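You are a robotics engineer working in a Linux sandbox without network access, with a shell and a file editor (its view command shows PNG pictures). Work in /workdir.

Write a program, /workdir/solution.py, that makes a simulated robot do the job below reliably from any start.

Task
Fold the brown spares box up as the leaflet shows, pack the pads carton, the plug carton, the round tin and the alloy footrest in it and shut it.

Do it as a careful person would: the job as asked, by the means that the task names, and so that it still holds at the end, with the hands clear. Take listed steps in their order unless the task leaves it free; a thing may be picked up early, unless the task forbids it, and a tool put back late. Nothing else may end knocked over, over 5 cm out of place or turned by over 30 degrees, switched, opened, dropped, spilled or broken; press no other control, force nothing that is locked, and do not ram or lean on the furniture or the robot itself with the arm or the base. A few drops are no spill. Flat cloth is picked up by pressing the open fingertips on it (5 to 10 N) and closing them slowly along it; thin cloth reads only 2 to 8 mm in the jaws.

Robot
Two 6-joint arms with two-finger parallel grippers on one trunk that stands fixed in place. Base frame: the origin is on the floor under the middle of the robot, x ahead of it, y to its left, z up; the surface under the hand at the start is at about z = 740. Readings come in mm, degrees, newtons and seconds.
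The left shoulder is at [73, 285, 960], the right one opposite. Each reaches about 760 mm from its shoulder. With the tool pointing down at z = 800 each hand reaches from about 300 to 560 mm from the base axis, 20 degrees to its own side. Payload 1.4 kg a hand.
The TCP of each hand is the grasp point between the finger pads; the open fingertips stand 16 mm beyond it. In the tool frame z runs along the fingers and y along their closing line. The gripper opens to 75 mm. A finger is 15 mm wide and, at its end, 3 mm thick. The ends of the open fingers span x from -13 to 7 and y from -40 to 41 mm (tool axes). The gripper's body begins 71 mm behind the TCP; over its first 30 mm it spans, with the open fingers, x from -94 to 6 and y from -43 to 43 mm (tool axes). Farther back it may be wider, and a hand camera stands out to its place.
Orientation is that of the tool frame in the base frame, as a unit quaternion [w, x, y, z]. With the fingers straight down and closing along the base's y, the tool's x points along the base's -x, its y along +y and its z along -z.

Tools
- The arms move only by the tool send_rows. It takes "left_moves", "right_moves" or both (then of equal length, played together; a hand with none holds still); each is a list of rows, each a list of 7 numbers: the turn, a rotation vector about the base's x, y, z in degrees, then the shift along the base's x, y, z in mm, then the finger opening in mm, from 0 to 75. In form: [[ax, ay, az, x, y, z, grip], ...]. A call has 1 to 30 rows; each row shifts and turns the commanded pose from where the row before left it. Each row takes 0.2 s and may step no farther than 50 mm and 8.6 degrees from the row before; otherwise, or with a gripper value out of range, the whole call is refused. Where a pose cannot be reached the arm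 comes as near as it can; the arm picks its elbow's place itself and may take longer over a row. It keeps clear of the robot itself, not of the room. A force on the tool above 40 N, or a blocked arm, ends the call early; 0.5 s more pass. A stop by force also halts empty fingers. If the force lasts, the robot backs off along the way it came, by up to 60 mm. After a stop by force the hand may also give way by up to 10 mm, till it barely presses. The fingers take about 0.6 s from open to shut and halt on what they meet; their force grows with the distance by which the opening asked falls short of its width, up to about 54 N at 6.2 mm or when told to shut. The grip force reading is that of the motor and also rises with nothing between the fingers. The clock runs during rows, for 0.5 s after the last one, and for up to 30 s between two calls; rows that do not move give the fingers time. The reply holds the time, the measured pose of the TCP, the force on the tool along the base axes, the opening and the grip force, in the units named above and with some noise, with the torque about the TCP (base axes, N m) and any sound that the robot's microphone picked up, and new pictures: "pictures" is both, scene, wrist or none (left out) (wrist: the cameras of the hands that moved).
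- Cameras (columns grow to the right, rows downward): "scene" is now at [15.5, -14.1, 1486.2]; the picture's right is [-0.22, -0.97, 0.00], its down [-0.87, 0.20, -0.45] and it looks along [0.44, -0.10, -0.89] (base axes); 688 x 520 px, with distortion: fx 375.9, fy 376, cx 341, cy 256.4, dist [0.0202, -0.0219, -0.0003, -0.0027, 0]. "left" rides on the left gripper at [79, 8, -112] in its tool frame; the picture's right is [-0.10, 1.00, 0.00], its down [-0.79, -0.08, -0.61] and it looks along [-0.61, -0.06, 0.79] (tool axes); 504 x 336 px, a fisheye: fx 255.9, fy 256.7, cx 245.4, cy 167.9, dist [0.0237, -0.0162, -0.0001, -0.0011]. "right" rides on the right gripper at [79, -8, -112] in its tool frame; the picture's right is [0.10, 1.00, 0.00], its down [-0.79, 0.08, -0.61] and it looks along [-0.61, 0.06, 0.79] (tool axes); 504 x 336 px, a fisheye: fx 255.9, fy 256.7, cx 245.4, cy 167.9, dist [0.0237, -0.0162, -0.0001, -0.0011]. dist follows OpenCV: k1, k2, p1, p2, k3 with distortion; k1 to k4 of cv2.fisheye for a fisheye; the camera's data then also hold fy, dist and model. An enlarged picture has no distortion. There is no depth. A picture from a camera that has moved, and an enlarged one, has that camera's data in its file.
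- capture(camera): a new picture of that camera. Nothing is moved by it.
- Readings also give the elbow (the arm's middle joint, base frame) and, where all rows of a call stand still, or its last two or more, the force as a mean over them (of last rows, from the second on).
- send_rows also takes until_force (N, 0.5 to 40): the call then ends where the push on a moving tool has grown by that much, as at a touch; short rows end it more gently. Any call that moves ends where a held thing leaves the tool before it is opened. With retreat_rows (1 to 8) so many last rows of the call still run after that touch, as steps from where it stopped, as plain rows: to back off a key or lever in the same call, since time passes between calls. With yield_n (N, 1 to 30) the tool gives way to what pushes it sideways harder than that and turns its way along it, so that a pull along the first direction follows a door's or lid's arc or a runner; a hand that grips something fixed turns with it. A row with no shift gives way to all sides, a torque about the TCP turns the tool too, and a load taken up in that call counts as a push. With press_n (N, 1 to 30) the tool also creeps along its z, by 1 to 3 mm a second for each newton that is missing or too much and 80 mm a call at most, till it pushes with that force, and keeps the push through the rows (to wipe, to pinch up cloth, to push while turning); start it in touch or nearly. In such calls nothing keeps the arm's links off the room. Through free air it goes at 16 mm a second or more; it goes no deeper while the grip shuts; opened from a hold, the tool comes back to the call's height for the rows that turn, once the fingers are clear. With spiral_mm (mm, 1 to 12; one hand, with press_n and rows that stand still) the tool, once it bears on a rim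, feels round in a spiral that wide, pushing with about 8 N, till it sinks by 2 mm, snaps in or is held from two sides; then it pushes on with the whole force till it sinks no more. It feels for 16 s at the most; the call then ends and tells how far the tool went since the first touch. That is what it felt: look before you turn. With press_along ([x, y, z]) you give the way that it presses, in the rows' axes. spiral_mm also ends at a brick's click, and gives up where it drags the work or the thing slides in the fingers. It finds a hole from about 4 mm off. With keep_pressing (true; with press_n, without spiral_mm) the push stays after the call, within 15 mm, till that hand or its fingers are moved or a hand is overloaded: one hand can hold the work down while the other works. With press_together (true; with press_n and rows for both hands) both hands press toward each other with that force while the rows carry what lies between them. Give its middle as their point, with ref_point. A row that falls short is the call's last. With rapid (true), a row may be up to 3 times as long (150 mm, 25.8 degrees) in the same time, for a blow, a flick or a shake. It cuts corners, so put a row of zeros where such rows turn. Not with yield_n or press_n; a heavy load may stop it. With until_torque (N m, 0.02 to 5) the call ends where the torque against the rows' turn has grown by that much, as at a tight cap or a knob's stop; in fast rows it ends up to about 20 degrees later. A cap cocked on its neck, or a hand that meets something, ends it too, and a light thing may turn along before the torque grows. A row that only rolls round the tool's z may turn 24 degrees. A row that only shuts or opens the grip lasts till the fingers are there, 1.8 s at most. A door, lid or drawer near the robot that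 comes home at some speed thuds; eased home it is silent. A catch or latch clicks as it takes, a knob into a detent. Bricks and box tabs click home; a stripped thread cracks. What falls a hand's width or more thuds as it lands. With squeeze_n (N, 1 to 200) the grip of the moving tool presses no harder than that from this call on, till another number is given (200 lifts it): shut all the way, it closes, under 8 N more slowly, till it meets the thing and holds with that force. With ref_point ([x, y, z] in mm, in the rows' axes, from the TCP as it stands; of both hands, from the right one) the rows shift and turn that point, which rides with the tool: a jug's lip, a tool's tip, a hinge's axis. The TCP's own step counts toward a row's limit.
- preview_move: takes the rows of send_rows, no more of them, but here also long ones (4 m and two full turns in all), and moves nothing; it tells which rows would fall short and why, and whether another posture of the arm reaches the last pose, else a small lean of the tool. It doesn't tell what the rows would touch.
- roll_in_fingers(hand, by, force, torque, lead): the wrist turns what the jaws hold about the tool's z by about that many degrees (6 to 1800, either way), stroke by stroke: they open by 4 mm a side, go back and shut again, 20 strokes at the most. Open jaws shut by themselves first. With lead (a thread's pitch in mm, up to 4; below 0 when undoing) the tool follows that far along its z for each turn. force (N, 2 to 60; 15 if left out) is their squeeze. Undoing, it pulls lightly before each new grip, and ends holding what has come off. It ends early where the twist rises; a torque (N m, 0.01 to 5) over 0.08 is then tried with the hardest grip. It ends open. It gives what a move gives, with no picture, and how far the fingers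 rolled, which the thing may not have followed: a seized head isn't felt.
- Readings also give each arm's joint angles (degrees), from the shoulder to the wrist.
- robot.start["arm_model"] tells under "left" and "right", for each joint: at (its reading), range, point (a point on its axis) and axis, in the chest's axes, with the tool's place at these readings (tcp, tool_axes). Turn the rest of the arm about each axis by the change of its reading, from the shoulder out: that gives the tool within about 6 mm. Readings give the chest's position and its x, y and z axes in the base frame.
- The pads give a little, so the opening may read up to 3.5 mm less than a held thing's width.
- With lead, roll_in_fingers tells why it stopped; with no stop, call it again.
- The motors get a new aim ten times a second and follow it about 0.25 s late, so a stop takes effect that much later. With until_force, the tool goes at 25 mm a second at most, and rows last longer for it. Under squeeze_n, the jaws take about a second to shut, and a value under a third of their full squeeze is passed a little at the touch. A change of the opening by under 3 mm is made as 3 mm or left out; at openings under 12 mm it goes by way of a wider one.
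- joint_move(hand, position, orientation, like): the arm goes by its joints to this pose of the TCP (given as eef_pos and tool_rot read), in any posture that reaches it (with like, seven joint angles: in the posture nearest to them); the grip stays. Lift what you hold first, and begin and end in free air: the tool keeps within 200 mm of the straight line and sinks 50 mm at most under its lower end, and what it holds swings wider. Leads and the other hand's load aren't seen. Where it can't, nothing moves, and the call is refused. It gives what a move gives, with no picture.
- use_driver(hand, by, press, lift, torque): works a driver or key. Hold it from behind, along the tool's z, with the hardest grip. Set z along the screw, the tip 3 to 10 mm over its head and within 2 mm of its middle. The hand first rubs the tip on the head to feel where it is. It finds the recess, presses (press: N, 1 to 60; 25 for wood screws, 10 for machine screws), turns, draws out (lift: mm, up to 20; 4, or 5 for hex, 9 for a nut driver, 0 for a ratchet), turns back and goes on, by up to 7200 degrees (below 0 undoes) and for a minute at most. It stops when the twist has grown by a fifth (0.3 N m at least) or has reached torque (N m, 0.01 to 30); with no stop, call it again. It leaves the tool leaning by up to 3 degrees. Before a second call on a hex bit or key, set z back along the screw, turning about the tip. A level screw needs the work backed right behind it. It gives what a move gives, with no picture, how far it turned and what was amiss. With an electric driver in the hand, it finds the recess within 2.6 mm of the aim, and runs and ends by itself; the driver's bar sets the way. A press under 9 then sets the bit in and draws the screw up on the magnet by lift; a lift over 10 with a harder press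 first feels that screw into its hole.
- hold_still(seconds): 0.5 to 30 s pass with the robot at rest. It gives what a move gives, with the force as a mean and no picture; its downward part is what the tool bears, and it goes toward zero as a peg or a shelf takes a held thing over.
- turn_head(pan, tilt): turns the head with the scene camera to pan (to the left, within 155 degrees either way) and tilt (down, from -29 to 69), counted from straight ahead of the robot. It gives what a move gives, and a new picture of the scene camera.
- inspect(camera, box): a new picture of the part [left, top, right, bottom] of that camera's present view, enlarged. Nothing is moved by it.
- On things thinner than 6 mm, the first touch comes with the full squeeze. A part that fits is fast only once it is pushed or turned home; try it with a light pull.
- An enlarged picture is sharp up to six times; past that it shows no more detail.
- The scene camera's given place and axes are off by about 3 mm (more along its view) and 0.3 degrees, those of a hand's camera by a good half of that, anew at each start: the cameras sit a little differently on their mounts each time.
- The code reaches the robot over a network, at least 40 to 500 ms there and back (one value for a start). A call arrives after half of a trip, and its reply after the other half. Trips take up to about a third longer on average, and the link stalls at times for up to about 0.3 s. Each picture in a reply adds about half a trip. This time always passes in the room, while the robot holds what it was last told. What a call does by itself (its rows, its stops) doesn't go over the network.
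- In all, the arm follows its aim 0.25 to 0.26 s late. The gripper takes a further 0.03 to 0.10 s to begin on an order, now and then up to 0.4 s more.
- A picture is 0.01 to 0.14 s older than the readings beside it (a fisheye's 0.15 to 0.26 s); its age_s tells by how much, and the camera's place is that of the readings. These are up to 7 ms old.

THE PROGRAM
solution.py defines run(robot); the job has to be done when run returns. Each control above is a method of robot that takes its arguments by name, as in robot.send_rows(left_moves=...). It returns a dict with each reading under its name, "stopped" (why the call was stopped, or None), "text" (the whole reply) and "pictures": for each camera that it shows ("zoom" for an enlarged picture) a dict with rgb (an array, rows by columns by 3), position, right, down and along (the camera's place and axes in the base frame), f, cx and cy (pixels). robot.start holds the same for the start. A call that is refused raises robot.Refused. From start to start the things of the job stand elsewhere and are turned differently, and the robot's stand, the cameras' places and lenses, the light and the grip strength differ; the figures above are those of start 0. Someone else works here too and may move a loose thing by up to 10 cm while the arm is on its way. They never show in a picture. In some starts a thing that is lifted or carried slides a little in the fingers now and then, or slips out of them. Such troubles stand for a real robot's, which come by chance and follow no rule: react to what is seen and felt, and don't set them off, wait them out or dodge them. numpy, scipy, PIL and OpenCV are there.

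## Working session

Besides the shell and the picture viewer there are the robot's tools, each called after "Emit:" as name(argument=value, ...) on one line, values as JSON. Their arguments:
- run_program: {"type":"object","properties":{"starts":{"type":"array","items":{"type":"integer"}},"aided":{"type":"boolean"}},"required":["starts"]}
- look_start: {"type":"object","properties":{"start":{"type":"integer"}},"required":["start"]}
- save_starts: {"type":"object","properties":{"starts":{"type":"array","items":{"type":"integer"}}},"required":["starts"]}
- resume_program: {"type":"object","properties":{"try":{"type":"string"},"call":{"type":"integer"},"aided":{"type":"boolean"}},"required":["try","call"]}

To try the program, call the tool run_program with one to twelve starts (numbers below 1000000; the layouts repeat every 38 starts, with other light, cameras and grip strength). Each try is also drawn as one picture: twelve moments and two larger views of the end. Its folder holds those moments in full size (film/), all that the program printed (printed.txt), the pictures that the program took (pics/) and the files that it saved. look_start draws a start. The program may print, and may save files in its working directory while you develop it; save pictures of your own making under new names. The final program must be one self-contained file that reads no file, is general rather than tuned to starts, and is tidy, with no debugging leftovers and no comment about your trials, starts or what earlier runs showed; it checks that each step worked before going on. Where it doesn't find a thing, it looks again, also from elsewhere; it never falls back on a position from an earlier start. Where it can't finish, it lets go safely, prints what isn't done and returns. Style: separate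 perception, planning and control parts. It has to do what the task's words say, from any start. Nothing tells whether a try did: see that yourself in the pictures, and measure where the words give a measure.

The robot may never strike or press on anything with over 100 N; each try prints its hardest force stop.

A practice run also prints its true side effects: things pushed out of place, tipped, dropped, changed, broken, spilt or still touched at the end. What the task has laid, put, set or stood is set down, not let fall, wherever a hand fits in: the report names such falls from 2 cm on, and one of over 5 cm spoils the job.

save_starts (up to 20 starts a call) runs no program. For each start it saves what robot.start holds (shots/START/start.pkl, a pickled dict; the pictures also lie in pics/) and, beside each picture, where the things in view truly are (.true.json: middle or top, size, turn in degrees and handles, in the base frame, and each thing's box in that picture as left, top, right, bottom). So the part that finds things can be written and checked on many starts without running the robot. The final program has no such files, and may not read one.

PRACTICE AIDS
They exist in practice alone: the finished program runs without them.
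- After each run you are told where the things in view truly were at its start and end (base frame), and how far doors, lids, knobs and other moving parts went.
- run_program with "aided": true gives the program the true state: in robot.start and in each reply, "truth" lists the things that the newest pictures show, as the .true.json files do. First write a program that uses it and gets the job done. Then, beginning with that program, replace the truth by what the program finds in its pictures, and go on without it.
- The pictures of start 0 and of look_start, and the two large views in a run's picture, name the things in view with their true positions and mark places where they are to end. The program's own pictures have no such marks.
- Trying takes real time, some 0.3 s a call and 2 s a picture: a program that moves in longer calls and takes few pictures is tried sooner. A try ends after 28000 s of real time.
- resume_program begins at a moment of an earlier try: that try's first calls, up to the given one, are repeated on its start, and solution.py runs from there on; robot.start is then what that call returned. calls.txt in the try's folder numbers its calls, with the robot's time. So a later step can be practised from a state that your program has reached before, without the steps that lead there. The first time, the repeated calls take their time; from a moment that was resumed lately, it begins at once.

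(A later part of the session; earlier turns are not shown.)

```bash
cd /workdir && cat lib/h_fold.py lib/i_pack.py
```

```text
# ======================================================================
# The job: folding
# ======================================================================

class Folder(Worker):
    """Folds the blank up."""

    def stroke(self, arm, jaw, inset, start, lean):
        """The outer pad bears on the panel's edge and carries it up while the hand rolls inward over its heel."""
        steps = []
        for angle in np.linspace(-3, lean, int(lean / 3.5) + 1)[1:]:
            heel = np.interp(angle, (5, 20), (inset, 3))
            span = jaw.span(angle, heel, start)
            steps.append(jaw.standing(angle, heel, span, 17 - angle / 10, grip=min(arm.grip, span - 15), inward=2))
        self.bear(arm, steps, 22 - lean / 12, speed=70)
        tell(self.rig, " lever %d %.0f" % (lean, span), arm, jaw.frame, jaw.heel(arm.opening))  # dev

    def pinch(self, arm, jaw, inset, lean):
        """Shut the jaws on the half raised panel and bend it far past upright."""
        path = zip(np.linspace(inset, 5, 5), np.linspace(arm.opening - 6, 0, 5))
        self.bear(arm, [jaw.standing(0, u, max(g, 3), 10, grip=g) for u, g in path] + [jaw.standing(0, 5, 3, 10, wait=0.6)],
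                  10, squeeze_n=200)
        tell(self.rig, " pinch", arm, jaw.frame, jaw.heel(arm.opening))  # dev
        steps = [jaw.standing(a, 5, 3, 10 + a / 15) for a in np.linspace(0, lean, 8)]
        for step, angle in zip(steps, np.linspace(0, lean, 8)):
            step.push[3:] += jaw.axis * crease_moment(90 + angle, jaw.length) / 1000
        self.bear(arm, steps + steps[-1:] * 2, 14, speed=100)
        tell(self.rig, " bent %d" % lean, arm, jaw.frame, jaw.heel(arm.opening))  # dev

    def lever(self, arm, jaw, start, lean, bend):
        """Stand across the crease and work the panel further up. Returns whether the jaws got it by its faces."""
        wide = min(75.0, jaw.depth + 24)
        inset = min(13.0, wide - jaw.depth - 7)
        self.rig.move(arm, jaw.standing(-3, inset, wide, height=60, grip=wide), jaw.standing(-3, inset, wide, height=10), speed=110)
        press = 22 if start < 30 else 14
        self.bear(arm, [jaw.standing(-3, inset, wide, force, wait=0.6, both=True) for force in (3, press - 5, press - 5)], press, speed=40)
        half = inset + 0.42 * jaw.depth - 3
        span = max(half, jaw.span(0, inset, start))
        self.bear(arm, [jaw.standing(-3, inset, span, press - 5, grip=half, wait=0.8, both=True)] * 2, press, squeeze_n=18)
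        tell(self.rig, " shut", arm, jaw.frame, jaw.heel(arm.opening))  # dev
        pinched = start > 15 and arm.opening < half + 9
        if pinched:
            self.pinch(arm, jaw, inset, min(lean, bend))
        else:
            self.stroke(arm, jaw, inset, start, min(lean, 42) if start < 5 else lean)
        now, inset, wide = np.degrees(np.arcsin(jaw.frame[:3, 0] @ arm.goal[:3, 2])), 6, 40 if pinched else min(wide, 68)
        self.rig.move(arm, jaw.standing(now, inset, wide, min(8.0, -arm.push[2]), grip=wide, wait=0.8), squeeze_n=200)
        self.rig.hold_measured([arm], 8)
        self.rig.move(arm, jaw.standing(min(now, 10 if pinched else 30), inset, wide, height=12),
                      jaw.standing(0, inset + 6, wide, height=50), jaw.standing(0, 25, 75, height=75, grip=75), speed=130, free=True)
        return pinched

    def crease(self, arm, name, along, camera, place, tilt=0.0, bend=58):
        """Lever a flat panel up till the jaws can take it, and bend it that far past upright.
        tilt helps the wrist with that last bend."""
        for _ in range(10):
            self.bring(*place, 25)
            self.park(self.rig.other(arm))
            stance = name, along, camera, tilt * (self.box[name] > 30)
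            above = Straddle(self.box, *stance).standing(0, 25, 75, height=75).pose
            if max(distance(arm.goal, above)[0] / 30, distance(arm.goal, above)[1] / 10) > 1:
                self.travel(arm, above, 75)
                self.look(arm)
            jaw = Straddle(self.box, *stance)
            start = self.box[name]
            pinched = self.lever(arm, jaw, start, jaw.greatest_lean(arm, 58 if start > 30 and bend > 20 else 48), bend)
            tell(self.rig, name)  # dev
            self.eyes.touched()
            self.look(arm, **{name: (0, 90)})
            if pinched and self.box[name] >= (55 if bend > 20 else 25):
                return
        raise Failure("the %s panel does not stay up" % name)

    def flatten(self, arm, name, along, camera, press):
        """While the other hand holds the blank, lay a raised panel over as far as it goes, so that it keeps square."""
        jaw = Straddle(self.box, name, along, camera)
        reach, outward = jaw.depth - 9, jaw.frame[:3, 0]

        def touch(angle, lean, force):
            pose = jaw.pose(lean, reach * cosd(angle) + 2 * sind(angle), reach * sind(angle) + 3, jaw.heel(0))
            return Step(pose, 0, force * (Z * cosd(angle) - outward * sind(angle)))
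        first = jaw.pose(4, reach * cosd(self.box[name]) + 16, reach - 4, jaw.heel(0))
        self.travel(arm, raised(first, 40), 0)
        self.rig.move(arm, first, touch(90, 2, 1), touch(110, -3, 2), touch(128, -9, 4), touch(144, -15, 5), speed=90)
        tell(self.rig, " over", arm, jaw.frame, jaw.heel(0))  # dev
        self.bear(arm, [touch(152, -18, force) for force in (press / 2, press - 5, press - 5, press - 5)], press,
                  along=-Z * 0.92 - outward * 0.39, speed=40)
        tell(self.rig, " pressed", arm, jaw.frame, jaw.heel(0))  # dev
        self.rig.hold_measured([arm], 8)
        self.rig.move(arm, touch(125, -9, 1), touch(100, 0, 0), raised(touch(75, 4, 0).pose, 15), raised(first, 45), speed=120)
        self.eyes.box = self.box.changed(**{name: 78.0})
        tell(self.rig, name)  # dev

    def tuck_ear(self, arm, name):
        """Take an ear by its faces and turn it far past square. Returns whether the jaws had it."""
        holder = self.rig.other(arm)
        around = holder.hulls(holder.goal, 0)

        def merit(stance):
            poses = [ear_grip(self.box, name, angle, *stance).pose for angle in (12, 40, 75, 110, 148)]
            return min(min(2 * arm.margin(pose), clearance(arm.hulls(pose, 30), around))
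                       for pose in poses + [raised(poses[0], 45), raised(poses[2], 45)]) - abs(stance[1]) / 2
        stance = max(((sense, tilt) for sense in (1, -1) for tilt in (0, 14, -14, 22, -22)), key=merit)
        log("  stance", stance, round(merit(stance)))  # dev
        self.travel(arm, raised(ear_grip(self.box, name, 12, *stance).pose, 45), 50)
        self.look(arm)
        start = ear_grip(self.box, name, 12, *stance).pose
        self.rig.move(arm, raised(start, 35), start, speed=90, free=True)
        self.rig.move(arm, Step(start, 0, wait=0.8))
        tell(self.rig, " got " + name, arm, self.box.pose)  # dev
        held = arm.opening > 1
        self.rig.move(arm, *(ear_grip(self.box, name, angle, *stance) for angle in (*range(30, 151, 15), 150)), speed=130)
        tell(self.rig, " turned " + name, arm, self.box.pose)  # dev
        if getattr(self, 'dwell', 0): self.rig.take(self.rig.robot.hold_still(seconds=self.dwell)); tell(self.rig, " dwelt")  # dev
        back = [ear_grip(self.box, name, angle, *stance).pose for angle in range(135, 74, -15)]
        self.rig.move(arm, *back, Step(back[-1], 34, wait=0.6), raised(back[-1], 50), speed=130)
        tell(self.rig, " left " + name)  # dev
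        self.eyes.box = self.box.changed(**{name: 75.0})
        return held

    def tuck_ears(self, arm, names, spot, lean, press):
        """One hand holds the floor down while the other turns two ears in."""
        holder = self.rig.other(arm)
        self.travel(arm, self.box.pose @ hand(0, (90 * holder.side, 35), (0, 190 * arm.side, 110)), 50)
        self.hold(holder, self.box.pose @ hand(0, (90 * arm.side, lean), (*spot, CARD)), press)
        for name in names:
            self.tuck_ear(arm, name)

    def roll_front(self, arm):
        """Raise the front wall, roll its top and inner wall over the ears and squeeze the tabs home."""
        self.travel(arm, front_path(self.box)[0][0].pose, 0)
        self.look(arm)
        enter, rise, roll, shut = front_path(self.box)
        jaw = Straddle(self.box, "front", 0, -X)  # dev
        self.rig.trace = lambda extra: tell(self.rig, " x%s" % (extra[:3] @ jaw.frame[:3, :3]).round(), arm, jaw.frame, jaw.heel(arm.opening - 3))  # dev
        self.rig.move(arm, *enter, speed=70)
        self.rig.move(arm, *rise, speed=80)
        self.rig.trace(np.zeros(6))  # dev
        self.rig.follow(arm, roll, within=7)
        self.rig.trace = None  # dev
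        for step in shut + shut[-1:]:
            self.rig.move(arm, step, speed=40)
            tell(self.rig, " squeezed", arm, jaw.frame, jaw.heel(arm.opening - 3))  # dev
        tip = arm.point(TIP)
        for rise, press, grip in ((66, 0, 9), (58, 6, 9), (56, 14, 9), (55, 22, 9), (54, 28, 9), (54, 33, 9), (54, 33, 0), (54, 33, 9)):
            stop = self.rig.move(arm, hem_press(self.box, tip, rise, press, grip), speed=70)
            tell(self.rig, " palm %d z %.0f" % (press, arm.point(PALM)[2] - TABLE_Z), arm, jaw.frame, jaw.heel(arm.opening - 3))  # dev
            if press == 22: self.rig.robot.capture(camera="right"); self.rig.robot.capture(camera="left")  # dev
        self.rig.move(arm, hem_press(self.box, tip, 60, 0, 9), hem_press(self.box, tip, 66, 0, 30))
        tell(self.rig, " opened", arm, jaw.frame, jaw.heel(arm.opening))  # dev
        self.rig.move(arm, raised(arm.goal, 70), speed=100)
        tell(self.rig, "front")  # dev
        self.eyes.box = self.box.changed(front=90.0, top=90.0, inner=90.0, near=88.0, far=88.0, near_front=90.0, far_front=90.0)

    def raise_back(self, arm):
        """Lift the lid by its flap till the back wall stands upright, and let it down again as far as it springs."""
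        def start(out, up):
            return frame(pos=self.box.pose[:3, 1] * out + Z * up) @ lid_touch(self.box, 0, 0, 178, -48).pose
        self.travel(arm, start(45, 60), 0)
        self.look(arm)
        rows = ((0, 0, 178), (12, 6, 175), (28, 9, 172), (45, 10, 165), (62, 10, 150), (78, 10, 140), (92, 12, 135), (92, 24, 135))
        path = [lid_touch(self.box, *row, -48) for row in rows]
        self.rig.move(arm, start(45, 0), *path[:3], speed=90)
        tell(self.rig, " lifted", arm)  # dev
        self.rig.move(arm, *path[3:], speed=110)
        tell(self.rig, " upright", arm)  # dev
        self.rig.move(arm, *path[-2:2:-1], lid_touch(self.box, 28, 0, 165, -48, 0), lid_touch(self.box, 22, 0, 235, -48, 0), speed=130)
        tell(self.rig, "back")  # dev
        self.eyes.box = self.box.changed(back=40.0, lid=2.0)

    def shut_lid(self):
        """The left hand brings the lid down; the right steadies the box and then steers the flap inside the front wall."""
        left, right = self.left, self.right
        front = Straddle(self.box, "front", 0, -X)
        self.hold(right, front.pose(-60, -9, 56, front.heel(0)), 15)
        self.travel(left, lid_touch(self.box, 22, 0, 235, -48).pose, 0)
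        rows = ((24, 0, 155, -48), (45, 5, 150, -48), (62, 8, 145, -48), (78, 10, 140, -48), (92, 12, 135, -48),
                (92, 30, 125, -45), (92, 48, 110, -36))
        self.rig.move(left, *(lid_touch(self.box, *row) for row in rows), speed=110)
        tell(self.rig, " half", left)  # dev
        self.rig.hold_measured([right], 8)
        self.rig.move(right, front.pose(-50, 50, 70, front.heel(0)), front.pose(-15, 55, 63, front.heel(0)), speed=130)
        self.rig.follow(left, [lid_touch(self.box, 92, 58, 102, -30), lid_touch(self.box, 91, 68, 95, -25)])
        tell(self.rig, " low", left)  # dev
        self.rig.robot.capture(camera="right")  # dev
        for u in (20, 0, -14):
            self.rig.follow(right, [Step(front.pose(-15, u, 63, front.heel(0)), 0, -front.frame[:3, 0] * 3)])
            tell(self.rig, " flap", right, front.frame, front.heel(0))  # dev
        self.rig.move_both({left: [lid_touch(self.box, 90, 82, 95, -25, 5)],
                            right: [Step(front.pose(-15, -9, 62, front.heel(0)), 0, -front.frame[:3, 0] * 3)]}, speed=40)
        tell(self.rig, " in", left)  # dev
        self.rig.move(right, front.pose(-15, 40, 70, front.heel(0)))
        self.rig.move(left, lid_touch(self.box, 90, 91, 95, -25, 12), lid_touch(self.box, 90, 91, 95, -25, 12), speed=40)
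        tell(self.rig, " home", left)  # dev
        self.rig.move(left, lid_touch(self.box, 90, 90, 95, -25, 0), raised(lid_touch(self.box, 90, 90, 95, -25).pose, 70), speed=70)
        self.eyes.box = self.box.changed(back=90.0, lid=90.0, flap=90.0, near_back=90.0, far_back=90.0)
        tell(self.rig, "shut")  # dev


# ======================================================================
# The job: finding, moving and packing the things
# ======================================================================

SEARCH_AREA = (175, 760), (-500, 150)
SEARCH_POSES = [hand(yaw, (yaw, 15), (x, y, TABLE_Z + 130))
                for x, y, yaw in ((330, -200, 90), (330, -380, 90), (330, -150, -90), (400, -300, 0), (400, -100, 0))]


class Packer(Worker):
    """Handles the four things, all with the right hand."""

    def seek(self, *names):
        """Find the things from the head or, failing that, with the wrist camera from several places."""
        self.park()
        missing = list(names)
        for pose in [None] + SEARCH_POSES:
            if pose is None:
                view = self.eyes.zoom(np.array(corners(*SEARCH_AREA, (TABLE_Z,)), float), 12)
            elif self.right.margin(pose) > 2:
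                self.travel(self.right, pose, 75)
                view = self.eyes.wrist(self.right)
            for name in list(missing):
                thing = self.eyes.find(view, KINDS[name], *SEARCH_AREA, [t for n, t in self.things.items() if n not in missing])
                if thing:
                    self.things[name] = thing
                    missing.remove(name)
            if not missing:
                return
        raise Failure("the %s is not to be seen" % missing[0])

    def still_there(self, thing):
        """Look from the hand whether the thing lies where it should; note where it does lie."""
        name = thing.kind.name
        found = self.eyes.spot(self.right, thing, self.others(name))
        if found:
            self.things[name] = found
        else:
            self.seek(name)
        return bool(found) and found.off(thing) < 18

    def rake(self, name):
        """Draw a thing that lies too far off nearer with the shut fingers."""
        arm = self.right
        pose, _ = rake_pose(arm, self.things[name], self.obstacles(arm, name))
        self.travel(arm, drawn_back(pose, HOVER), 75)
        if self.still_there(self.things[name]):
            pose, way = rake_pose(arm, self.things[name], self.obstacles(arm, name))
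            end, push = frame(pos=way * 110) @ pose, 1.5 * way - 3 * Z
            self.rig.move(arm, Step(raised(pose, 28), 0, wait=0.8), pose, Step(pose, push=push), Step(end, push=push),
                          raised(end, 50), speed=60)
            tell(self.rig, " raked " + name, arm)  # dev
            self.seek(name)

    def carry(self, thing, grasp, opening, target):
        """Take the thing from under the hand, carry it and set it down. Returns whether it stayed in the jaws."""
        arm, pose, end, width = self.right, thing.pose @ grasp, raised(target.pose @ grasp, -1), thing.kind.size[1]
        way = carry_way(arm, grasp, thing, target, self.obstacles(arm, thing.kind.name))
        if way is None or arm.margin(pose) < 0:
            return False
        stop = self.rig.move(arm, Step(drawn_back(pose, 35), opening), pose, Step(pose, wait=0.4), speed=70)
        tell(self.rig, " down", arm, thing.pose)  # dev
        stop = stop or self.rig.move(arm, Step(pose, 0, wait=0.6), Step(pose, wait=0.8), squeeze_n=18)
        tell(self.rig, " got", arm, thing.pose)  # dev
        if not stop and width - 6 < arm.opening < width + 8:
            stop = self.rig.move(arm, *way, speed=140) or self.rig.move(arm, end, Step(end, wait=0.4), speed=60)
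            tell(self.rig, " set", arm, target.pose)  # dev
        held = not stop and width - 6 < arm.opening < width + 8
        self.release(arm, held or arm.opening < 10)
        return held

    def release(self, arm, down=True):
        """Open the jaws a little and draw them back; a thing that is not yet down is lowered till it rests."""
        if not down:
            self.rig.move(arm, raised(arm.goal, TABLE_Z + 5 - arm.point(TIP)[2]), speed=50, until_force=8.0)
        pose = arm.goal
        self.rig.move(arm, Step(pose, min(75.0, arm.opening + 11)), Step(pose, wait=0.6), drawn_back(pose, HOVER), speed=90,
                      squeeze_n=200)
        self.rig.move(arm, Step(arm.goal, 75, wait=0.6))

    def transfer(self, name, targets, steepest=np.inf):
        """One try at moving a thing to one of the targets. Returns how far off it then lies; None if there is no way."""
        arm = self.right
        plan = plan_transfer(arm, self.things[name], targets, self.obstacles(arm, name), steepest)
        if plan is None:
            return None
        thing, grasp, opening, target = plan
        log("transfer", name, thing.place[:2].round(), round(thing.yaw), "grasp", rotvec(grasp[:3, :3] @ DOWN).round(), round(grasp[0, 3]), opening, "to", target.place[:2].round(), round(target.yaw))  # dev
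        self.travel(arm, drawn_back(thing.pose @ grasp, HOVER), 75)
        if not self.still_there(thing):
            return np.inf
        if self.carry(self.things[name], grasp, opening, target):
            self.still_there(target)
        else:
            self.seek(name)
        return self.things[name].off(target)

    def park_thing(self, name):
        """Set a thing down out of the way. Returns whether there was a way to take it."""
        places = parking_places(self.right, self.things[name], self.bench, self.others(name))
        return self.transfer(name, places) is not None

    def clear_bench(self):
        """Move the things that lie where the blank is to be folded; those nearest to the hand go first."""
        for _ in range(14):
            names = sorted((n for n, thing in self.things.items() if not out_of_the_way(self.right, thing, self.bench, 510)),
                           key=lambda n: np.linalg.norm(self.things[n].place - self.right.kin.base))
            if not names:
                return
            if not any(self.park_thing(name) for name in names):
                self.rake(names[-1])
        raise Failure("the bench cannot be cleared")

    def packed(self, name):
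        return self.box.holds(self.things[name].hull())

    def pack(self, name):
        """Put a thing in its place in the box; one that ends a little off is set right once."""
        arm, corrected = self.right, False
        for _ in range(7):
            if not self.packed(name):
                self.travel(arm, self.box.pose @ hand(90, (90, 10), (0, 10, 90)), 75)
                self.look(arm)
            off = self.transfer(name, packing_places(self.box, KINDS[name]), 30)
            log("pack", name, "off", off and round(off, 1), apply(inverse(self.box.pose), self.things[name].place).round())  # dev
            if self.packed(name):
                if off is None or off < 7 or corrected:
                    return
                corrected = True
            elif off is None and not self.park_thing(name):
                self.rake(name)
        raise Failure("the %s is not in the box" % name)
```

```bash
cd /workdir && cat exp/common.py exp/e16.py exp/e17.py exp/e18.py tmp/fake.py tmp/dev.py tmp/build.sh tmp/s.sh tmp/c.sh tmp/pics.py tmp/lay.py
```

```text
# ---------------------------------------------------------------- development helpers
import json, time
np.set_printoptions(linewidth=220, suppress=True, precision=1)
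LOGF = open('log.txt', 'w')
SHORT = {'left side':'near','right side':'far','left front ear':'near_front','right front ear':'far_front','left back ear':'near_back','right back ear':'far_back','front wall':'front','wall top':'top','inner wall':'inner','back wall':'back','lid':'lid','lid flap':'flap','left lid wing':'near_wing','right lid wing':'far_wing'}
def log(*a):
    LOGF.write(' '.join(str(x) for x in a) + '\n'); LOGF.flush()
def truth_of(reply):
    t = reply.get('truth') or []
    if isinstance(t, dict): t = t.get('things', [])
    out = {}
    for x in t:
        n = x['name']
        if n == 'brown spares box': out['box'] = (*x['centre'], x['yaw'], x['tilt'])
        elif n[17:] in SHORT and abs(x['now']) > 1.9: out[SHORT[n[17:]]] = x['now']
    return out
LAST = {}
def tell(rig, tag, arm=None, ref=None, at=(1.5, 0, 16)):
    s = f"[{rig.reply.get('t')}] {tag}"
    if arm is not None and arm.name + '_moment' in rig.reply:
        dq = arm.kin.solve(arm.aim)[0] - arm.q; J = arm.kin.jacobian(arm.q)
        tau = -(np.degrees(J[:3].T @ arm.force) / 1000 + J[3:].T @ vec(*rig.reply[arm.name + '_moment']))
        with open('joints.txt', 'a') as f: f.write('%-22s dq %s tau %s lead %s trim %s\n' % (tag, dq.round(1), np.array2string(tau, precision=2), arm.lead.round(1), arm.trim.round(1)))
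    if arm is not None:
        ref = inverse(ref) if ref is not None else np.eye(4)
        tip = apply(ref @ arm.pose, at)
        s += f" {arm.name[0]} g {arm.opening} gF {rig.reply.get(arm.name + '_finger_force'):.0f} tip {tip.round()} off {(tip - apply(ref @ arm.goal, at)).round()} rot {rotvec(arm.pose[:3, :3] @ arm.goal[:3, :3].T).round()} F {arm.force.round()} lag %.0f/%.0f" % distance(arm.aim, arm.kin.forward(arm.q))
    T = truth_of(rig.reply); now = {k: T.get(k, 0) for k in list(T) + list(LAST)} if T else {}
    new = {k: v for k, v in now.items() if np.abs(np.subtract(v, LAST.get(k, 0))).max() > 1.01}; LAST.update(new)
    if rig.reply.get('stopped'):
        with open('stops.txt', 'a') as f: f.write(tag + '\n' + rig.reply['text'][:1500] + '\n')
    text = rig.reply.get('text') or ''; k = text.lower().find('sound')
    log(s.replace('. ', ' ').replace('.]', ']').replace('  ', ' '), '|', ' '.join(f'{k}={v:.0f}' if k != 'box' else '(%d %d %d %d %d)' % v for k, v in new.items()), (rig.reply.get('stopped') or '').split(' (the read')[0].split('; the comm')[0].replace('stopped in ', 'STOP ').replace('the force on the tool passed its limit at', 'F').replace('the arm was ', ''), text[k:k + 80].split('\n')[0] if k >= 0 else '')
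def seen(eyes, arm, ok, names=()):
    b = eyes.box; T = truth_of(eyes.rig.reply)
    log('   look', arm.name[0], ok, 'n', eyes.fit.count, 'sup %.2f' % eyes.fit.support, 'miss', getattr(arm.error, 'miss', np.zeros(1)).round(), 'box %.0f %.0f %.1f' % (b['x'], b['y'], b['yaw']), ' '.join('%s %.0f(%.0f)' % (k, b[k], T.get(k, 0)) for k in names))

import pickle, base64, io, zlib, os
class Counted:
    def __init__(self, robot, calls=0): self._r, self.calls, self.start, self.Refused = robot, calls, robot.start, robot.Refused
    def __getattr__(self, name):
        f = getattr(self._r, name)
        def g(*a, **k):
            self.calls += 1
            return f(*a, **k)
        return g
def _flat(o, seen):
    if isinstance(o, Counted): return ('@robot',)
    if type(o).__name__ in ('function', 'Fit'): return None
    if isinstance(o, np.ndarray): return None if o.size > 50000 else o
    if globals().get(type(o).__name__) is type(o):
        if id(o) in seen: return ('@ref', id(o))
        seen.add(id(o)); return ('@obj', id(o), type(o).__name__, _flat(o.__dict__, seen))
    if isinstance(o, dict): return {k: _flat(v, seen) for k, v in o.items()}
    if isinstance(o, (list, tuple)): return type(o)(_flat(v, seen) for v in o)
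    return o
def _unflat(o, seen, robot):
    if isinstance(o, tuple) and o and isinstance(o[0], str) and o[0][:1] == '@':
        if o[0] == '@robot': return robot
        if o[0] == '@ref': return seen[o[1]]
        x = seen[o[1]] = object.__new__(globals()[o[2]]); x.__dict__.update(_unflat(o[3], seen, robot)); return x
    if isinstance(o, dict): return {k: _unflat(v, seen, robot) for k, v in o.items()}
    if isinstance(o, (list, tuple)): return type(o)(_unflat(v, seen, robot) for v in o)
    return o
def checkpoint(name, job):
    robot = job.rig.robot
    open(f'ck_{name}_{robot.calls}.pkl', 'wb').write(pickle.dumps((robot.calls, _flat(job, set())))); log('CHECKPOINT', name, robot.calls)
def restore(robot):
    robot = Counted(robot)
    saved = [pickle.loads(zlib.decompress(base64.b64decode(c))) for c in CK]
    saved = [(calls, _unflat(job, {}, robot)) for calls, job in saved]
    robot.calls, job = min(saved, key=lambda s: abs(s[1].rig.reply['t'] - robot.start.get('t', s[1].rig.reply['t'])) + np.abs(np.subtract(s[1].rig.reply.get('left_eef_pos', 0), robot.start.get('left_eef_pos', 0))).sum())
    log('restored', robot.calls, job.rig.reply['t'], robot.start.get('t'))
    job.rig.take(robot.capture(camera='scene'))
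    return job
CK = None
def peek(job, cam, point, half=22):
    """zoom of a wrist camera round a world point"""
    v = View(dict(job.rig.robot.start['pictures'][cam.name])) if cam.name in job.rig.robot.start.get('pictures', {}) else None
    c = apply(inverse(cam.pose @ cam.mount), point); r = np.hypot(*c[:2]); t = np.arctan2(r, c[2])
    px = vec(250, 168) + 256 * t * c[:2] / r
    job.rig.robot.inspect(camera=cam.name, box=[int(np.clip(px[0] - 1.5 * half, 0, 503 - 3 * half)), int(np.clip(px[1] - half, 0, 335 - 2 * half)), int(np.clip(px[0] + 1.5 * half, 3 * half, 503)), int(np.clip(px[1] + half, 2 * half, 335))])

def sync(job, *names):
    T = {}
    for x in job.rig.take(job.rig.robot.capture(camera='scene')).get('truth') or []:
        if x['name'][17:] in SHORT: T[SHORT[x['name'][17:]]] = x['now']
    job.eyes.box = job.box.changed(**{n: T[n] for n in names if n in T}); log('sync', {n: round(T[n]) for n in names if n in T})
def run(robot):
    job = restore(robot) if CK else Folder(Counted(robot))
    L, R = job.left, job.right
    def stage(n): 
        if getattr(job, 'stage', 0) < n <= LAST_STAGE: job.stage = n; return True
    if stage(1):
        job.find_box()
        b = vec(job.box['x'], job.box['y'])
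        job.variant = min(VARIANTS, key=lambda v: np.linalg.norm(b - v[0]))[1]; log('variant', job.variant)
        job.survey(L); job.bring(385, 105); job.park(L); job.survey(R); job.bring(378, 110, yaw=6); checkpoint('placed', job)
    if stage(2):
        job.crease(L, 'far', 35, Y, (372, 110)); job.crease(L, 'near', 30, Y, (395, 110), 20)
        job.hold(R, job.box.pose @ hand(0, (90, 25), (-10, -110, CARD)), 20)
        job.flatten(L, 'near', 35, Y, 15); job.flatten(L, 'far', 35, Y, 28); job.lift_off(R); checkpoint('sides', job)
    if stage(3):
        for name in job.variant: job.crease(L, name, 0, -X, (365, 165), 0, 0)
        sync(job, 'top', 'inner'); checkpoint('inner', job)
    if stage(4):
        job.bring(375, 0, yaw=2)
        job.tuck_ears(L, ('near_back', 'far_back'), (-10, -105), 25, 20); job.lift_off(R)
        job.tuck_ears(R, ('far_front', 'near_front'), (-10, 112), 25, 20); job.lift_off(L); checkpoint('ears', job)
    if stage(5):
        job.travel(R, front_path(job.box)[0][0].pose, 0); job.hold(L, job.box.pose @ hand(0, (-90, 20), (-20, 42, CARD)), 20); 
        for wall in (68, 60):
            job.roll_front(R, wall); sync(job, 'top', 'inner', 'front', 'near', 'far', 'near_front', 'far_front')
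            if job.box['front'] > 85: break
        job.lift_off(L); checkpoint('front', job)
        job.dwell = 25; job.tuck_ears(L, ('near_back',), (-10, -20), 25, 20); job.lift_off(R); tell(job.rig, 'creep')
    if stage(6):
        job.crease(L, 'far_wing', 235, Y, (375, -90)); job.crease(L, 'near_wing', 235, Y, (395, -90), 20)
        job.hold(R, job.box.pose @ hand(0, (90, 20), (-10, 130, CARD)), 20)
        job.flatten(L, 'near_wing', 250, Y, 28); job.flatten(L, 'far_wing', 250, Y, 28); job.lift_off(R)
        job.crease(L, 'flap', 0, -X, (390, -90), 0, 0); checkpoint('wings', job)
    if stage(7):
        job.hold(R, job.box.pose @ hand(0, (90, 25), (-20, -20, CARD)), 15); job.raise_back(L); job.lift_off(R); checkpoint('back', job)
    if stage(8):
        job.shut_lid(); job.park(L); job.park(R); job.rig.take(job.rig.robot.hold_still(seconds=3)); job.rig.take(job.rig.robot.capture(camera='scene')); tell(job.rig, 'end')
LAST_STAGE = 5
VARIANTS = [([415.0, 91.0], ('inner',)), ([431.0, 122.0], ('inner',)), ([438.0, 161.0], ('top',)), ([322.0, 78.0], ('top',)), ([452.0, 61.0], ('inner',)), ([394.0, 43.0], ('top',))]
def run(robot):
    job = restore(robot)
    L, R = job.left, job.right
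    for a in (L, R): a.posture = list(robot.start[a.name + '_joint angles'])
    job.travel(R, front_path(job.box)[0][0].pose, 0); job.hold(L, job.box.pose @ hand(0, (-90, 20), (-35, 42, CARD)), 20)
    job.roll_front(R); sync(job, 'top', 'inner', 'front', 'near', 'far', 'near_front', 'far_front')
    job.lift_off(L); checkpoint('front', job)
def run(robot):
    job = Worker(Counted(robot)); R = job.right
    job.find_box()
    job.eyes.zoom(np.array(corners((170, 730), (-480, 110), (750,)), float), 0)
    T = {t['name']: t for t in job.rig.take(job.rig.robot.capture(camera='scene'))['truth']}
    json.dump(list(T.values()), open('truth.json', 'w')); np.save('level.npy', job.eyes.level)
    names = [n for n in ('pads carton', 'plug carton', 'round tin', 'alloy footrest') if n in T]
    for n in names:
        job.eyes.zoom(vec(*T[n]['centre']) + np.array(corners((-70, 70), (-70, 70), (0,)), float), 0)
    poses = []
    for yaw, lean, tip in SURVEY['right']:
        for back in (0, 50, 100, 150, 200):
            pose = frame(pos=-Y * back) @ job.box.pose @ hand(yaw, lean, tip)
            if R.margin(pose) > 2:
                job.travel(R, pose); ok = job.eyes.look(R); seen(job.eyes, R, ok); break
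    for n in names:
        c = vec(*T[n]['centre']); az = np.degrees(np.arctan2(c[1] + 300, c[0] - 60))
        options = [hand(T[n]['yaw'] + f, (az, lean), c + Z * 60) for lean in (0, 15, 30, 45) for f in (0, 180)]
        options = [p for p in options if R.margin(p) > 2]
        if options:
            try:
                job.travel(R, options[0], 75); v = job.eyes.wrist(R); poses.append((n, job.rig.robot.calls, v.pose, R.pose))
            except Failure as e: log(e)
    pickle.dump(poses, open('poses.pkl', 'wb'))
"""dry run of solution.py against an ideal robot that shows a drawn flat blank: catches plain bugs and reach failures"""
import sys,pickle,os,numpy as np,cv2
sys.path.insert(0,'/workdir/tmp')
os.makedirs('/tmp/dry',exist_ok=True); os.chdir('/tmp/dry')
S={}; exec(compile(open('/workdir/solution.py').read(),'solution.py','exec'),S)
import json
from scipy.spatial.transform import Rotation
class Fake:
    class Refused(Exception): pass
    def __init__(s,n,box=None):
        s.start=pickle.load(open(f'/workdir/shots/{n}/start.pkl','rb'))
        T=[t for t in json.load(open(f'/workdir/shots/{n}/pics/000_scene.true.json'))['things'] if t['name']=='brown spares box'][0]
        s.box=box or S['Box'](*T['centre'][:2],T['yaw']); s.t=0; s.calls=0; s.pics=0
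        s.pose={h:S['read_pose'](s.start,h) for h in ('left','right')}; s.open={h:75. for h in s.pose}
        s.mount={h:S['inverse'](s.pose[h])@S['View'](s.start['pictures'][h]).given for h in s.pose}
        s.scene=dict(s.start['pictures']['scene'])
    def reply(s,**pics):
        r=dict(t=round(s.t,1),stopped=None,text='',pictures=pics); s.calls+=1; s.pics+=len(pics)
        for h,T in s.pose.items():
            x,y,z,w=Rotation.from_matrix(T[:3,:3]).as_quat()
            r.update({h+'_eef_pos':T[:3,3].tolist(),h+'_tool_rot':[w,x,y,z],h+'_opening':s.open[h],h+'_ft_force':[0,0,0],h+'_finger_force':5,h+'_joint angles':[0]*7})
        return r
    def render(s,c):
        c=dict(c); c['rgb']=np.full(c['rgb'].shape,60,np.uint8); v=S['View'](c); fr=s.box.frames()
        for n,p in S['PANELS'].items():
            o=p.outline; pts=np.concatenate([np.linspace(a,b,8) for a,b in zip(o,np.roll(o,-1,0))])
            uv=v.project(S['apply'](fr[n],np.c_[pts,np.full(len(pts),2.8)]))
            cv2.fillPoly(c['rgb'],[np.round(np.clip(uv,-4e3,4e3)*8).astype(np.int32)],(170,135,95),cv2.LINE_8,3)
        return c
    def cam(s,camera):
        if camera=='scene': return s.scene
        T=s.pose[camera]@s.mount[camera]
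        return dict(s.start['pictures'][camera],position=T[:3,3],right=T[:3,0],down=T[:3,1],along=T[:3,2])
    def capture(s,camera): s.t+=.5; return s.reply(**{camera:s.render(s.cam(camera))})
    def turn_head(s,pan,tilt):
        R=S['turn'](S['Z'],pan)@S['turn'](S['Y'],tilt); s.scene.update(right=-R[:,1],down=-R[:,2],along=R[:,0]); return s.capture('scene')
    def inspect(s,camera,box):
        c=dict(s.cam(camera)); k=min(688/(box[2]-box[0]),516/(box[3]-box[1])); s.t+=.5
        c.update(f=c['f']*k,cx=344-k*((box[0]+box[2])/2-c['cx']),cy=258-k*((box[1]+box[3])/2-c['cy']),rgb=np.zeros((516,688,3)))
        for x in ('fy','dist','model'): c.pop(x)
        return s.reply(zoom=s.render(c))
    def send_rows(s,left_moves=None,right_moves=None,**k):
        s.sq=k.get('squeeze_n',getattr(s,'sq',200))
        for h,rows in (('left',left_moves),('right',right_moves)):
            if not rows: continue
            assert len(rows)<=30; n=len(rows)
            for r in rows:
                assert np.linalg.norm(r[:3])<=8.6 and np.linalg.norm(r[3:6])<=50 and 0<=r[6]<=75,r
                s.pose[h]=S['frame'](S['turn'](r[:3])@s.pose[h][:3,:3],s.pose[h][:3,3]+r[3:6]); s.open[h]=r[6]+(20 if s.sq<20 and 0<r[6]<55 and s.calls%3==0 else 0)
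        s.t+=.2*n+.8; return s.reply()
    def joint_move(s,hand,position,orientation,like=None):
        w,x,y,z=orientation; s.pose[hand]=S['frame'](Rotation.from_quat([x,y,z,w]).as_matrix(),position); s.t+=1.5; return s.reply()
    def hold_still(s,seconds): s.t+=seconds; return s.reply()
def stub(s,a,**k):
    s.box=s.box.changed(**{n:min(hi,(75 if n not in ("inner","flap","top") else 42)) for n,(lo,hi) in k.items()}); return True
if __name__=='__main__':
    f=Fake(int(sys.argv[1]))
    if S.get("CK"):
        j=S["restore"](f); f.box=j.box; f.pose={a.name:a.aim for a in j.rig.arms}
    S["Eyes"].look=stub; S["seen"]=lambda *a: None
    S['FRICTION_LAG'][:]=0; S['STIFFNESS'][:]=1e5
    S['run'](f); print('dry run ended: t',round(f.t),'calls',f.calls,'pics',f.pics)
import sys,glob,json,pickle,os
sys.path.insert(0,'/workdir/tmp')
from mont import mont
for f in sorted(glob.glob('/workdir/lib/[a-f]_*.py')): exec(compile(open(f).read(),f,'exec'))
def loadview(base):
    c=json.load(open(base+'.json')); c['rgb']=cv2.imread(base+'.png')[...,::-1].copy(); return View(c)
def startof(s): return pickle.load(open(f'/workdir/shots/{s%38}/start.pkl','rb'))
def truthof(s):
    T={}
    for c in ('scene','left','right'):
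        for t in json.load(open(f'/workdir/shots/{s%38}/pics/000_{c}.true.json'))['things']: T[t['name']]=t
    return T
def draw(view,box,cam=None,fit=None,k=1.0,col=(0,255,0)):
    im=cv2.resize(view.rgb[...,::-1].copy(),None,fx=k,fy=k,interpolation=cv2.INTER_CUBIC)
    fr=box.frames()
    for n,p in PANELS.items():
        o=p.outline; pts=np.concatenate([np.linspace(a,b,8) for a,b in zip(o,np.roll(o,-1,0))])
        uv=(view.project(apply(fr[n],np.c_[pts,np.full(len(pts),CARD)]),cam)+0.5)*k-0.5
        cv2.polylines(im,[np.round(np.clip(uv,-5e3,5e3)*8).astype(np.int32)],True,col,1,cv2.LINE_AA,3)
    if fit is not None and fit.count:
        for p,g in zip(fit.pixels,fit.good): cv2.circle(im,tuple(int(x) for x in (p+0.5)*k),1,(255,255,0) if g else (0,0,255),-1)
    return im
#!/bin/bash
# usage: build.sh experiment.py [checkpoint.pkl ...]
cd /workdir; cat lib/[a-k]_*.py exp/common.py $1 > solution.py
shift
if [ -n "$1" ]; then python3 -c "
import base64,zlib,sys
print('CK =',repr([base64.b64encode(zlib.compress(open(f,'rb').read())).decode() for f in sys.argv[1:]]))" "$@" >> solution.py; fi
python3 -m py_compile solution.py
#!/bin/bash
# s.sh RUN [grep -v pattern]: compact log of every start of a run
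for d in /workdir/runs/$(printf %03d $1)_*; do echo "== $(basename $d)"; grep -v "${2:-^zzz}" $d/log.txt | sed -E 's/ lag [0-9]+\/[0-9]+//; s/ miss \[[^]]*\]//; s/ 74[12] / /; s/ +/ /g; s/\[ /[/g; s/\.0\b//g; s/-0\b/0/g; s/ \| *$//' | cut -c1-210; done
#!/bin/bash
# c.sh RUNDIR from to [grep -v]: compact slice of one log
grep -v "${4:-^zzz}" /workdir/runs/$1/log.txt | sed -n "/$2/,/$3/p" | sed -E 's/ lag [0-9]+\/[0-9]+//; s/ miss \[[^]]*\]//; s/ 74[12] / /; s/ +/ /g; s/\[ /[/g; s/\.0\b//g; s/-0\b/0/g; s/ \| *$//; s/ rot \[[^]]*\]//' | cut -c1-170
import sys,glob; sys.path.insert(0,'/workdir/tmp')
from mont import mont
import cv2,numpy as np
run=glob.glob(f'/workdir/runs/{int(sys.argv[1].split("_")[0]):03d}_*{sys.argv[1].partition("_")[2]}')[0]; pat=sys.argv[2].split(','); cols=int(sys.argv[3]) if len(sys.argv)>3 else 3; w=int(sys.argv[4]) if len(sys.argv)>4 else 440
fs=sorted({f for p in pat for f in glob.glob(f'{run}/pics/*{p}*.png')})
ims=[]
for f in fs:
    i=cv2.imread(f); i=(255*(i/255.)**0.8).astype(np.uint8); ims.append(cv2.resize(i,None,fx=w/i.shape[1],fy=w/i.shape[1],interpolation=cv2.INTER_AREA))
mont(ims,cols,'/workdir/tmp/o.png',labels=[f.split('/')[-1][:-4] for f in fs]); print(len(fs))
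from dev import *
for s in map(int,sys.argv[1:]):
    T=truthof(s); print(s,' '.join('%s(%d,%d,%d)'%(n.split()[0][:5],*T[n]['centre'][:2],T[n].get('yaw',0)) for n in ('brown spares box','pads carton','plug carton','round tin','alloy footrest') if n in T))
```

```bash
cd /workdir && ls runs | tail -30; tmp/s.sh 49 '^ *\[[0-9.]*\]  ' | head -120
```

```text
043_start29
044_start29
045_start29
046_start29
047_start15
047_start23
047_start29
048_start15
049_start15
049_start19
049_start23
049_start29
049_start35
049_start37
050_start23
051_start23
052_start23
053_start23
054_start0
054_start1
054_start11
054_start12
054_start18
054_start24
054_start28
054_start3
054_start30
054_start33
054_start34
054_start9
== 049_start15
variant ('inner',)
 look l True n 191 sup 0.99 box 417 89 -1.6 
 look l True n 168 sup 0.99 box 417 89 -1.6 
 look l True n 139 sup 1.00 box 417 89 -1.6 
 look l True n 135 sup 0.99 box 417 89 -1.6 
[29.8] drag [[-6, 7, 0]] | (390 99 -2 0) 
[31.4] drag [[-1, 1, 0]] | (384 103 -3 0) 
[33.9] dragged
 look l True n 132 sup 1.00 box 386 100 -2.6 
 look r True n 292 sup 1.00 box 386 101 -2.7 
 look r True n 200 sup 1.00 box 385 101 -2.7 
 look r True n 298 sup 1.00 box 385 101 -2.6 
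[58.9] drag [[-15, 5, 0], [7, 8, 0]] | (381 107 0 0) 
[60.6] drag [[0, 1, 0], [0, -1, 0]] | (377 114 4 0) 
[63.1] dragged
 look l True n 199 sup 0.95 box 379 111 3.6 
CHECKPOINT placed 33
 look l True n 157 sup 1.00 box 381 110 3.6 
[77.4] shut l g 57.3 gF 16 tip [-7 1 -3] off [3 1 -6] rot [1 0 0] F [3 -1 21] | (379 114 4 0) 
[80.7] lever 42 52 l g 31.2 gF 0 tip [3 2 -2] off [-2 2 -11] rot [1 -1 0] F [-2 1 16] | (381 113 3 0) far=10 
[86] far | (377 114 3 0) 
 look l True n 139 sup 0.96 box 381 109 3.4 far 0(10)
[94.2] shut l g 57.4 gF 16 tip [-7 0 -4] off [4 0 -6] rot [1 -1 0] F [0 0 21] | (380 114 3 0) 
[97.6] lever 42 52 l g 48.4 gF 15 tip [1 2 -2] off [3 2 -6] rot [1 -2 0] F [-4 1 18] | far=58 
[102.9] far | (378 114 3 0) far=26 
 look l True n 136 sup 0.93 box 380 108 3.3 far 0(26)
[109.6] shut l g 44.7 gF 9 tip [0 -1 -3] off [4 -1 -5] rot [0 -1 0] F [1 0 14] | far=29 
[112.9] lever 42 52 l g 41.2 gF 16 tip [1 2 -1] off [0 2 -7] rot [1 -2 1] F [-4 2 18] | far=77 
[118.3] far | (375 114 3 0) far=38 
 look l True n 129 sup 0.98 box 376 108 2.8 far 30(38)
[126.4] shut l g 45 gF 5 tip [-4 -1 -3] off [4 -1 -5] rot [0 -1 0] F [4 -1 20] | (379 114 3 0) far=43 
[131.4] lever 58 43 l g 27.9 gF 0 tip [5 0 -1] off [5 0 -10] rot [0 -4 1] F [0 2 15] | (382 114 3 0) far=118 
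[137.4] far | (378 115 3 0) far=61 
 look l True n 132 sup 0.96 box 380 110 2.4 far 58(61)
[146] shut l g 33.1 gF 1 tip [-5 0 -3] off [6 0 -6] rot [0 -1 0] F [3 -1 13] | (383 115 3 0) 
[148.5] pinch l g 2 gF 57 tip [2 -1 -2] off [7 -1 -5] rot [0 -1 0] F [1 0 13] | far=92 
[152.8] bent 58 l g 4.1 gF 57 tip [-3 -7 0] off [2 -7 -2] rot [1 1 -3] F [8 -5 15] | (377 110 743 0 1) far=140 far_back=-12 far_front=-12 
[158.6] far | (366 114 0 0) far=75 far_back=0 far_front=0 
 look l True n 62 sup 0.93 box 370 109 0.2 far 80(75)
[166.9] drag [[-3, -1, 0]] | (391 115 1 0) 
[169.4] dragged
 look l True n 128 sup 0.99 box 394 114 1.4 
 look l True n 140 sup 0.99 box 394 114 1.4 
[179] shut l g 58.9 gF 17 tip [-7 -1 -2] off [4 -1 -4] rot [1 1 0] F [-5 -2 20] | (386 115 1 0) 
[182] lever 40 52 l g 32 gF 0 tip [0 1 -4] off [-4 1 -14] rot [0 0 0] F [-4 0 15] | near=8 
[187.4] near
 look l True n 143 sup 0.99 box 389 115 1.1 near 7(8)
[194.3] shut l g 69.3 gF 0 tip [-8 -2 -1] off [0 0 0] rot [0 0 0] F [-1 0 1] | (383 115 1 0) STOP row 2 (left hand): F 40 N 
[198.3] lever 40 52 l g 43.5 gF 11 tip [3 0 1] off [3 0 -5] rot [0 1 0] F [-7 0 9] | near=52 
[203.5] near | near=22 
 look l True n 141 sup 0.99 box 386 114 1 near 17(22)
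[211.7] shut l g 54.7 gF 15 tip [-7 -1 -2] off [3 -1 -5] rot [1 1 0] F [-4 -2 21] | (378 114 1 0) 
[214.8] lever 40 49 l g 41.8 gF 10 tip [0 0 -1] off [0 0 -7] rot [1 2 0] F [-3 0 18] | (380 114 1 0) near=70 
[220.1] near | near=34 
 look l True n 137 sup 0.98 box 386 115 1 near 26(34)
[228.3] shut l g 41.6 gF 4 tip [-6 -2 -2] off [-1 -2 -5] rot [1 0 0] F [-3 -1 19] | (377 114 1 0) near=45 
[231.4] lever 40 46 l g 30.8 gF 0 tip [-5 0 -4] off [-8 0 -12] rot [1 0 -1] F [-2 0 18] | near=98 
[236.6] near | near=48 
 look l True n 122 sup 0.94 box 383 114 0.7 near 38(48)
 look l True n 177 sup 0.97 box 381 114 0.6 
[246.7] shut l g 35.3 gF 2 tip [-4 -1 -1] off [2 -2 -3] rot [1 1 0] F [-4 2 10] | (373 114 1 0) near=52 
[249.2] pinch l g 2.1 gF 57 tip [-1 -1 -1] off [4 -1 -4] rot [1 1 0] F [-5 0 14] | near=91 
[253.4] bent 48 l g 4 gF 57 tip [-10 -4 -4] off [-5 -4 -7] rot [1 -1 -3] F [-11 2 18] | (381 115 -1 0) near=132 
[258.8] near | (382 116 1 0) near=70 far=74 
 look l True n 156 sup 0.93 box 386 114 0 near 64(70)
[267.6] hold r g 0 gF 40 tip [-18 -106 -1] off [-8 4 -4] rot [3 4 0] F [0 -6 24]
[271.9] over l g 0 gF 40 tip [-37 -1 31] off [-2 -1 2] rot [1 -1 0] F [0 -1 8] | near=138 near_front=-3 near_back=-3 
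[273.7] pressed l g 0 gF 39 tip [-41 -3 27] off [-3 -3 3] rot [1 -1 1] F [-5 0 16] | near=144 near_front=-15 near_back=-15 
[276.9] near | near_front=-4 near=80 near_back=-4 
[283.5] over l g 0 gF 39 tip [-36 2 31] off [-2 2 3] rot [1 0 0] F [-4 2 5] | far=136 far_front=-2 
[286] pressed l g 0 gF 39 tip [-48 3 18] off [-10 3 -6] rot [2 1 0] F [6 1 30] | far=148 far_back=-21 far_front=-21 
[289.2] far | far=84 far_front=-9 far_back=-9 near_back=0 
CHECKPOINT sides 143
[303] drag [[-4, 1, 0]] | (366 160 1 0) near_back=-4 
[305.5] dragged
 look l True n 91 sup 0.81 box 369 156 0.4 
 look l True n 114 sup 0.87 box 370 156 0.6 
[316.2] shut l g 55.1 gF 14 tip [-9 0 -4] off [1 0 -6] rot [0 0 0] F [3 -4 22] | (366 157 1 0) 
[319.5] lever 42 50 l g 46.8 gF 15 tip [-2 1 -5] off [0 1 -9] rot [-2 0 0] F [-1 1 19] | inner=42 top=6 far=82 
[324.9] inner | (366 162 0 0) inner=18 far=80 top=0 
 look l True n 105 sup 0.80 box 373 160 0.4 inner 7(18)
[333] shut l g 53.9 gF 16 tip [-9 1 -4] off [1 1 -7] rot [0 -1 0] F [3 -6 22] | (366 159 0 0) 
[336.5] lever 48 49 l g 41.4 gF 13 tip [1 -1 -4] off [2 0 -10] rot [-4 1 0] F [-3 4 22] | inner=77 far=72 
[342.1] inner | (366 163 1 0) inner=38 far=70 
 look l False n 66 sup 0.63 box 373 160 0.4 inner 7(38)
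[350.7] shut l g 41 gF 5 tip [-6 1 -4] off [-3 1 -6] rot [1 0 0] F [-2 1 21] | (366 161 1 0) inner=40 
[354.1] lever 48 49 l g 30.2 gF 0 tip [0 0 -6] off [-4 0 -16] rot [-2 2 0] F [-1 5 20] | (365 158 1 0) inner=101 top=7 far=69 
[359.8] inner | (364 160 1 0) inner=50 far=66 top=0 
 look l False n 71 sup 0.65 box 373 160 0.4 inner 7(50)
[368.3] shut l g 43.5 gF 5 tip [-6 2 -4] off [-1 2 -6] rot [1 0 0] F [3 -2 22] | (364 157 1 0) 
[371.8] lever 48 49 l g 31.1 gF 0 tip [-1 0 -7] off [-4 0 -16] rot [-2 2 0] F [-2 5 20] | inner=100 top=9 
[377.4] inner | inner=53 top=0 
 look l False n 71 sup 0.60 box 373 160 0.4 inner 7(53)
[385.7] shut l g 42.2 gF 5 tip [-5 3 -4] off [-1 3 -6] rot [1 -1 0] F [1 -1 21] | (364 153 1 0) 
[389.1] lever 48 49 l g 30.7 gF 0 tip [0 2 -7] off [-4 2 -16] rot [-3 2 0] F [-2 5 21] | inner=104 top=9 far=64 
[394.7] inner | inner=55 far_front=-7 far=66 far_back=-7 top=0 
 look l False n 69 sup 0.63 box 373 160 0.4 inner 7(55)
[403.8] shut l g 31.7 gF 0 tip [-4 4 -4] off [-5 4 -6] rot [2 -1 -1] F [-1 0 21] | (364 150 1 0) inner=61 
[407.3] lever 48 49 l g 30.6 gF 0 tip [0 3 -7] off [-4 3 -17] rot [-3 2 0] F [-4 7 22] | inner=106 top=9 far=62 
[412.9] inner | inner=57 far=66 top=0 
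 look l False n 77 sup 0.63 box 373 160 0.4 inner 7(57)
[420.9] shut l g 43.7 gF 0 tip [-4 3 -4] off [0 4 -6] rot [1 -1 0] F [0 -3 21] | (364 147 1 0) 
[424.9] lever 48 49 l g 30.9 gF 0 tip [4 4 -7] off [1 4 -16] rot [-3 1 0] F [-2 4 19] | (364 145 1 0) inner=107 top=7 far=61 
[430.5] inner | inner=59 far=66 top=0 
 look l False n 73 sup 0.58 box 373 160 0.4 inner 7(59)
[438.6] shut l g 43.8 gF 0 tip [-4 3 -4] off [0 3 -6] rot [1 -1 0] F [0 -2 20] | (364 143 1 0) 
[442.6] lever 48 49 l g 30.9 gF 0 tip [1 2 -7] off [-2 2 -16] rot [-3 2 0] F [-1 5 20] | inner=111 top=8 far=63 
[448.1] inner | inner=61 far=66 top=0 
 look l False n 73 sup 0.62 box 373 160 0.4 inner 7(61)
[456.9] shut l g 33.3 gF 1 tip [-3 3 -4] off [-4 3 -6] rot [2 -1 -1] F [-1 0 21] | (364 139 1 0) inner=70 top=2 
[460.9] lever 48 49 l g 31.8 gF 0 tip [0 2 -7] off [-2 2 -16] rot [-3 2 0] F [-2 5 20] | inner=114 top=8 far=62 
[466.5] inner | inner=64 far=66 top=0 
 look l False n 80 sup 0.63 box 373 160 0.4 inner 7(64)
[475.6] shut l g 31.4 gF 2 tip [-4 3 -4] off [-5 3 -6] rot [2 -1 -1] F [2 -3 21] | (364 135 1 0) top=4 inner=76 
[479.1] lever 48 49 l g 30.5 gF 0 tip [0 2 -7] off [-3 2 -16] rot [-3 1 0] F [0 6 20] | inner=118 top=8 far=63 
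[484.7] inner | inner=66 far=66 top=0 
 look l False n 74 sup 0.57 box 373 160 0.4 inner 7(66)
== 049_start19
variant ('top',)
```

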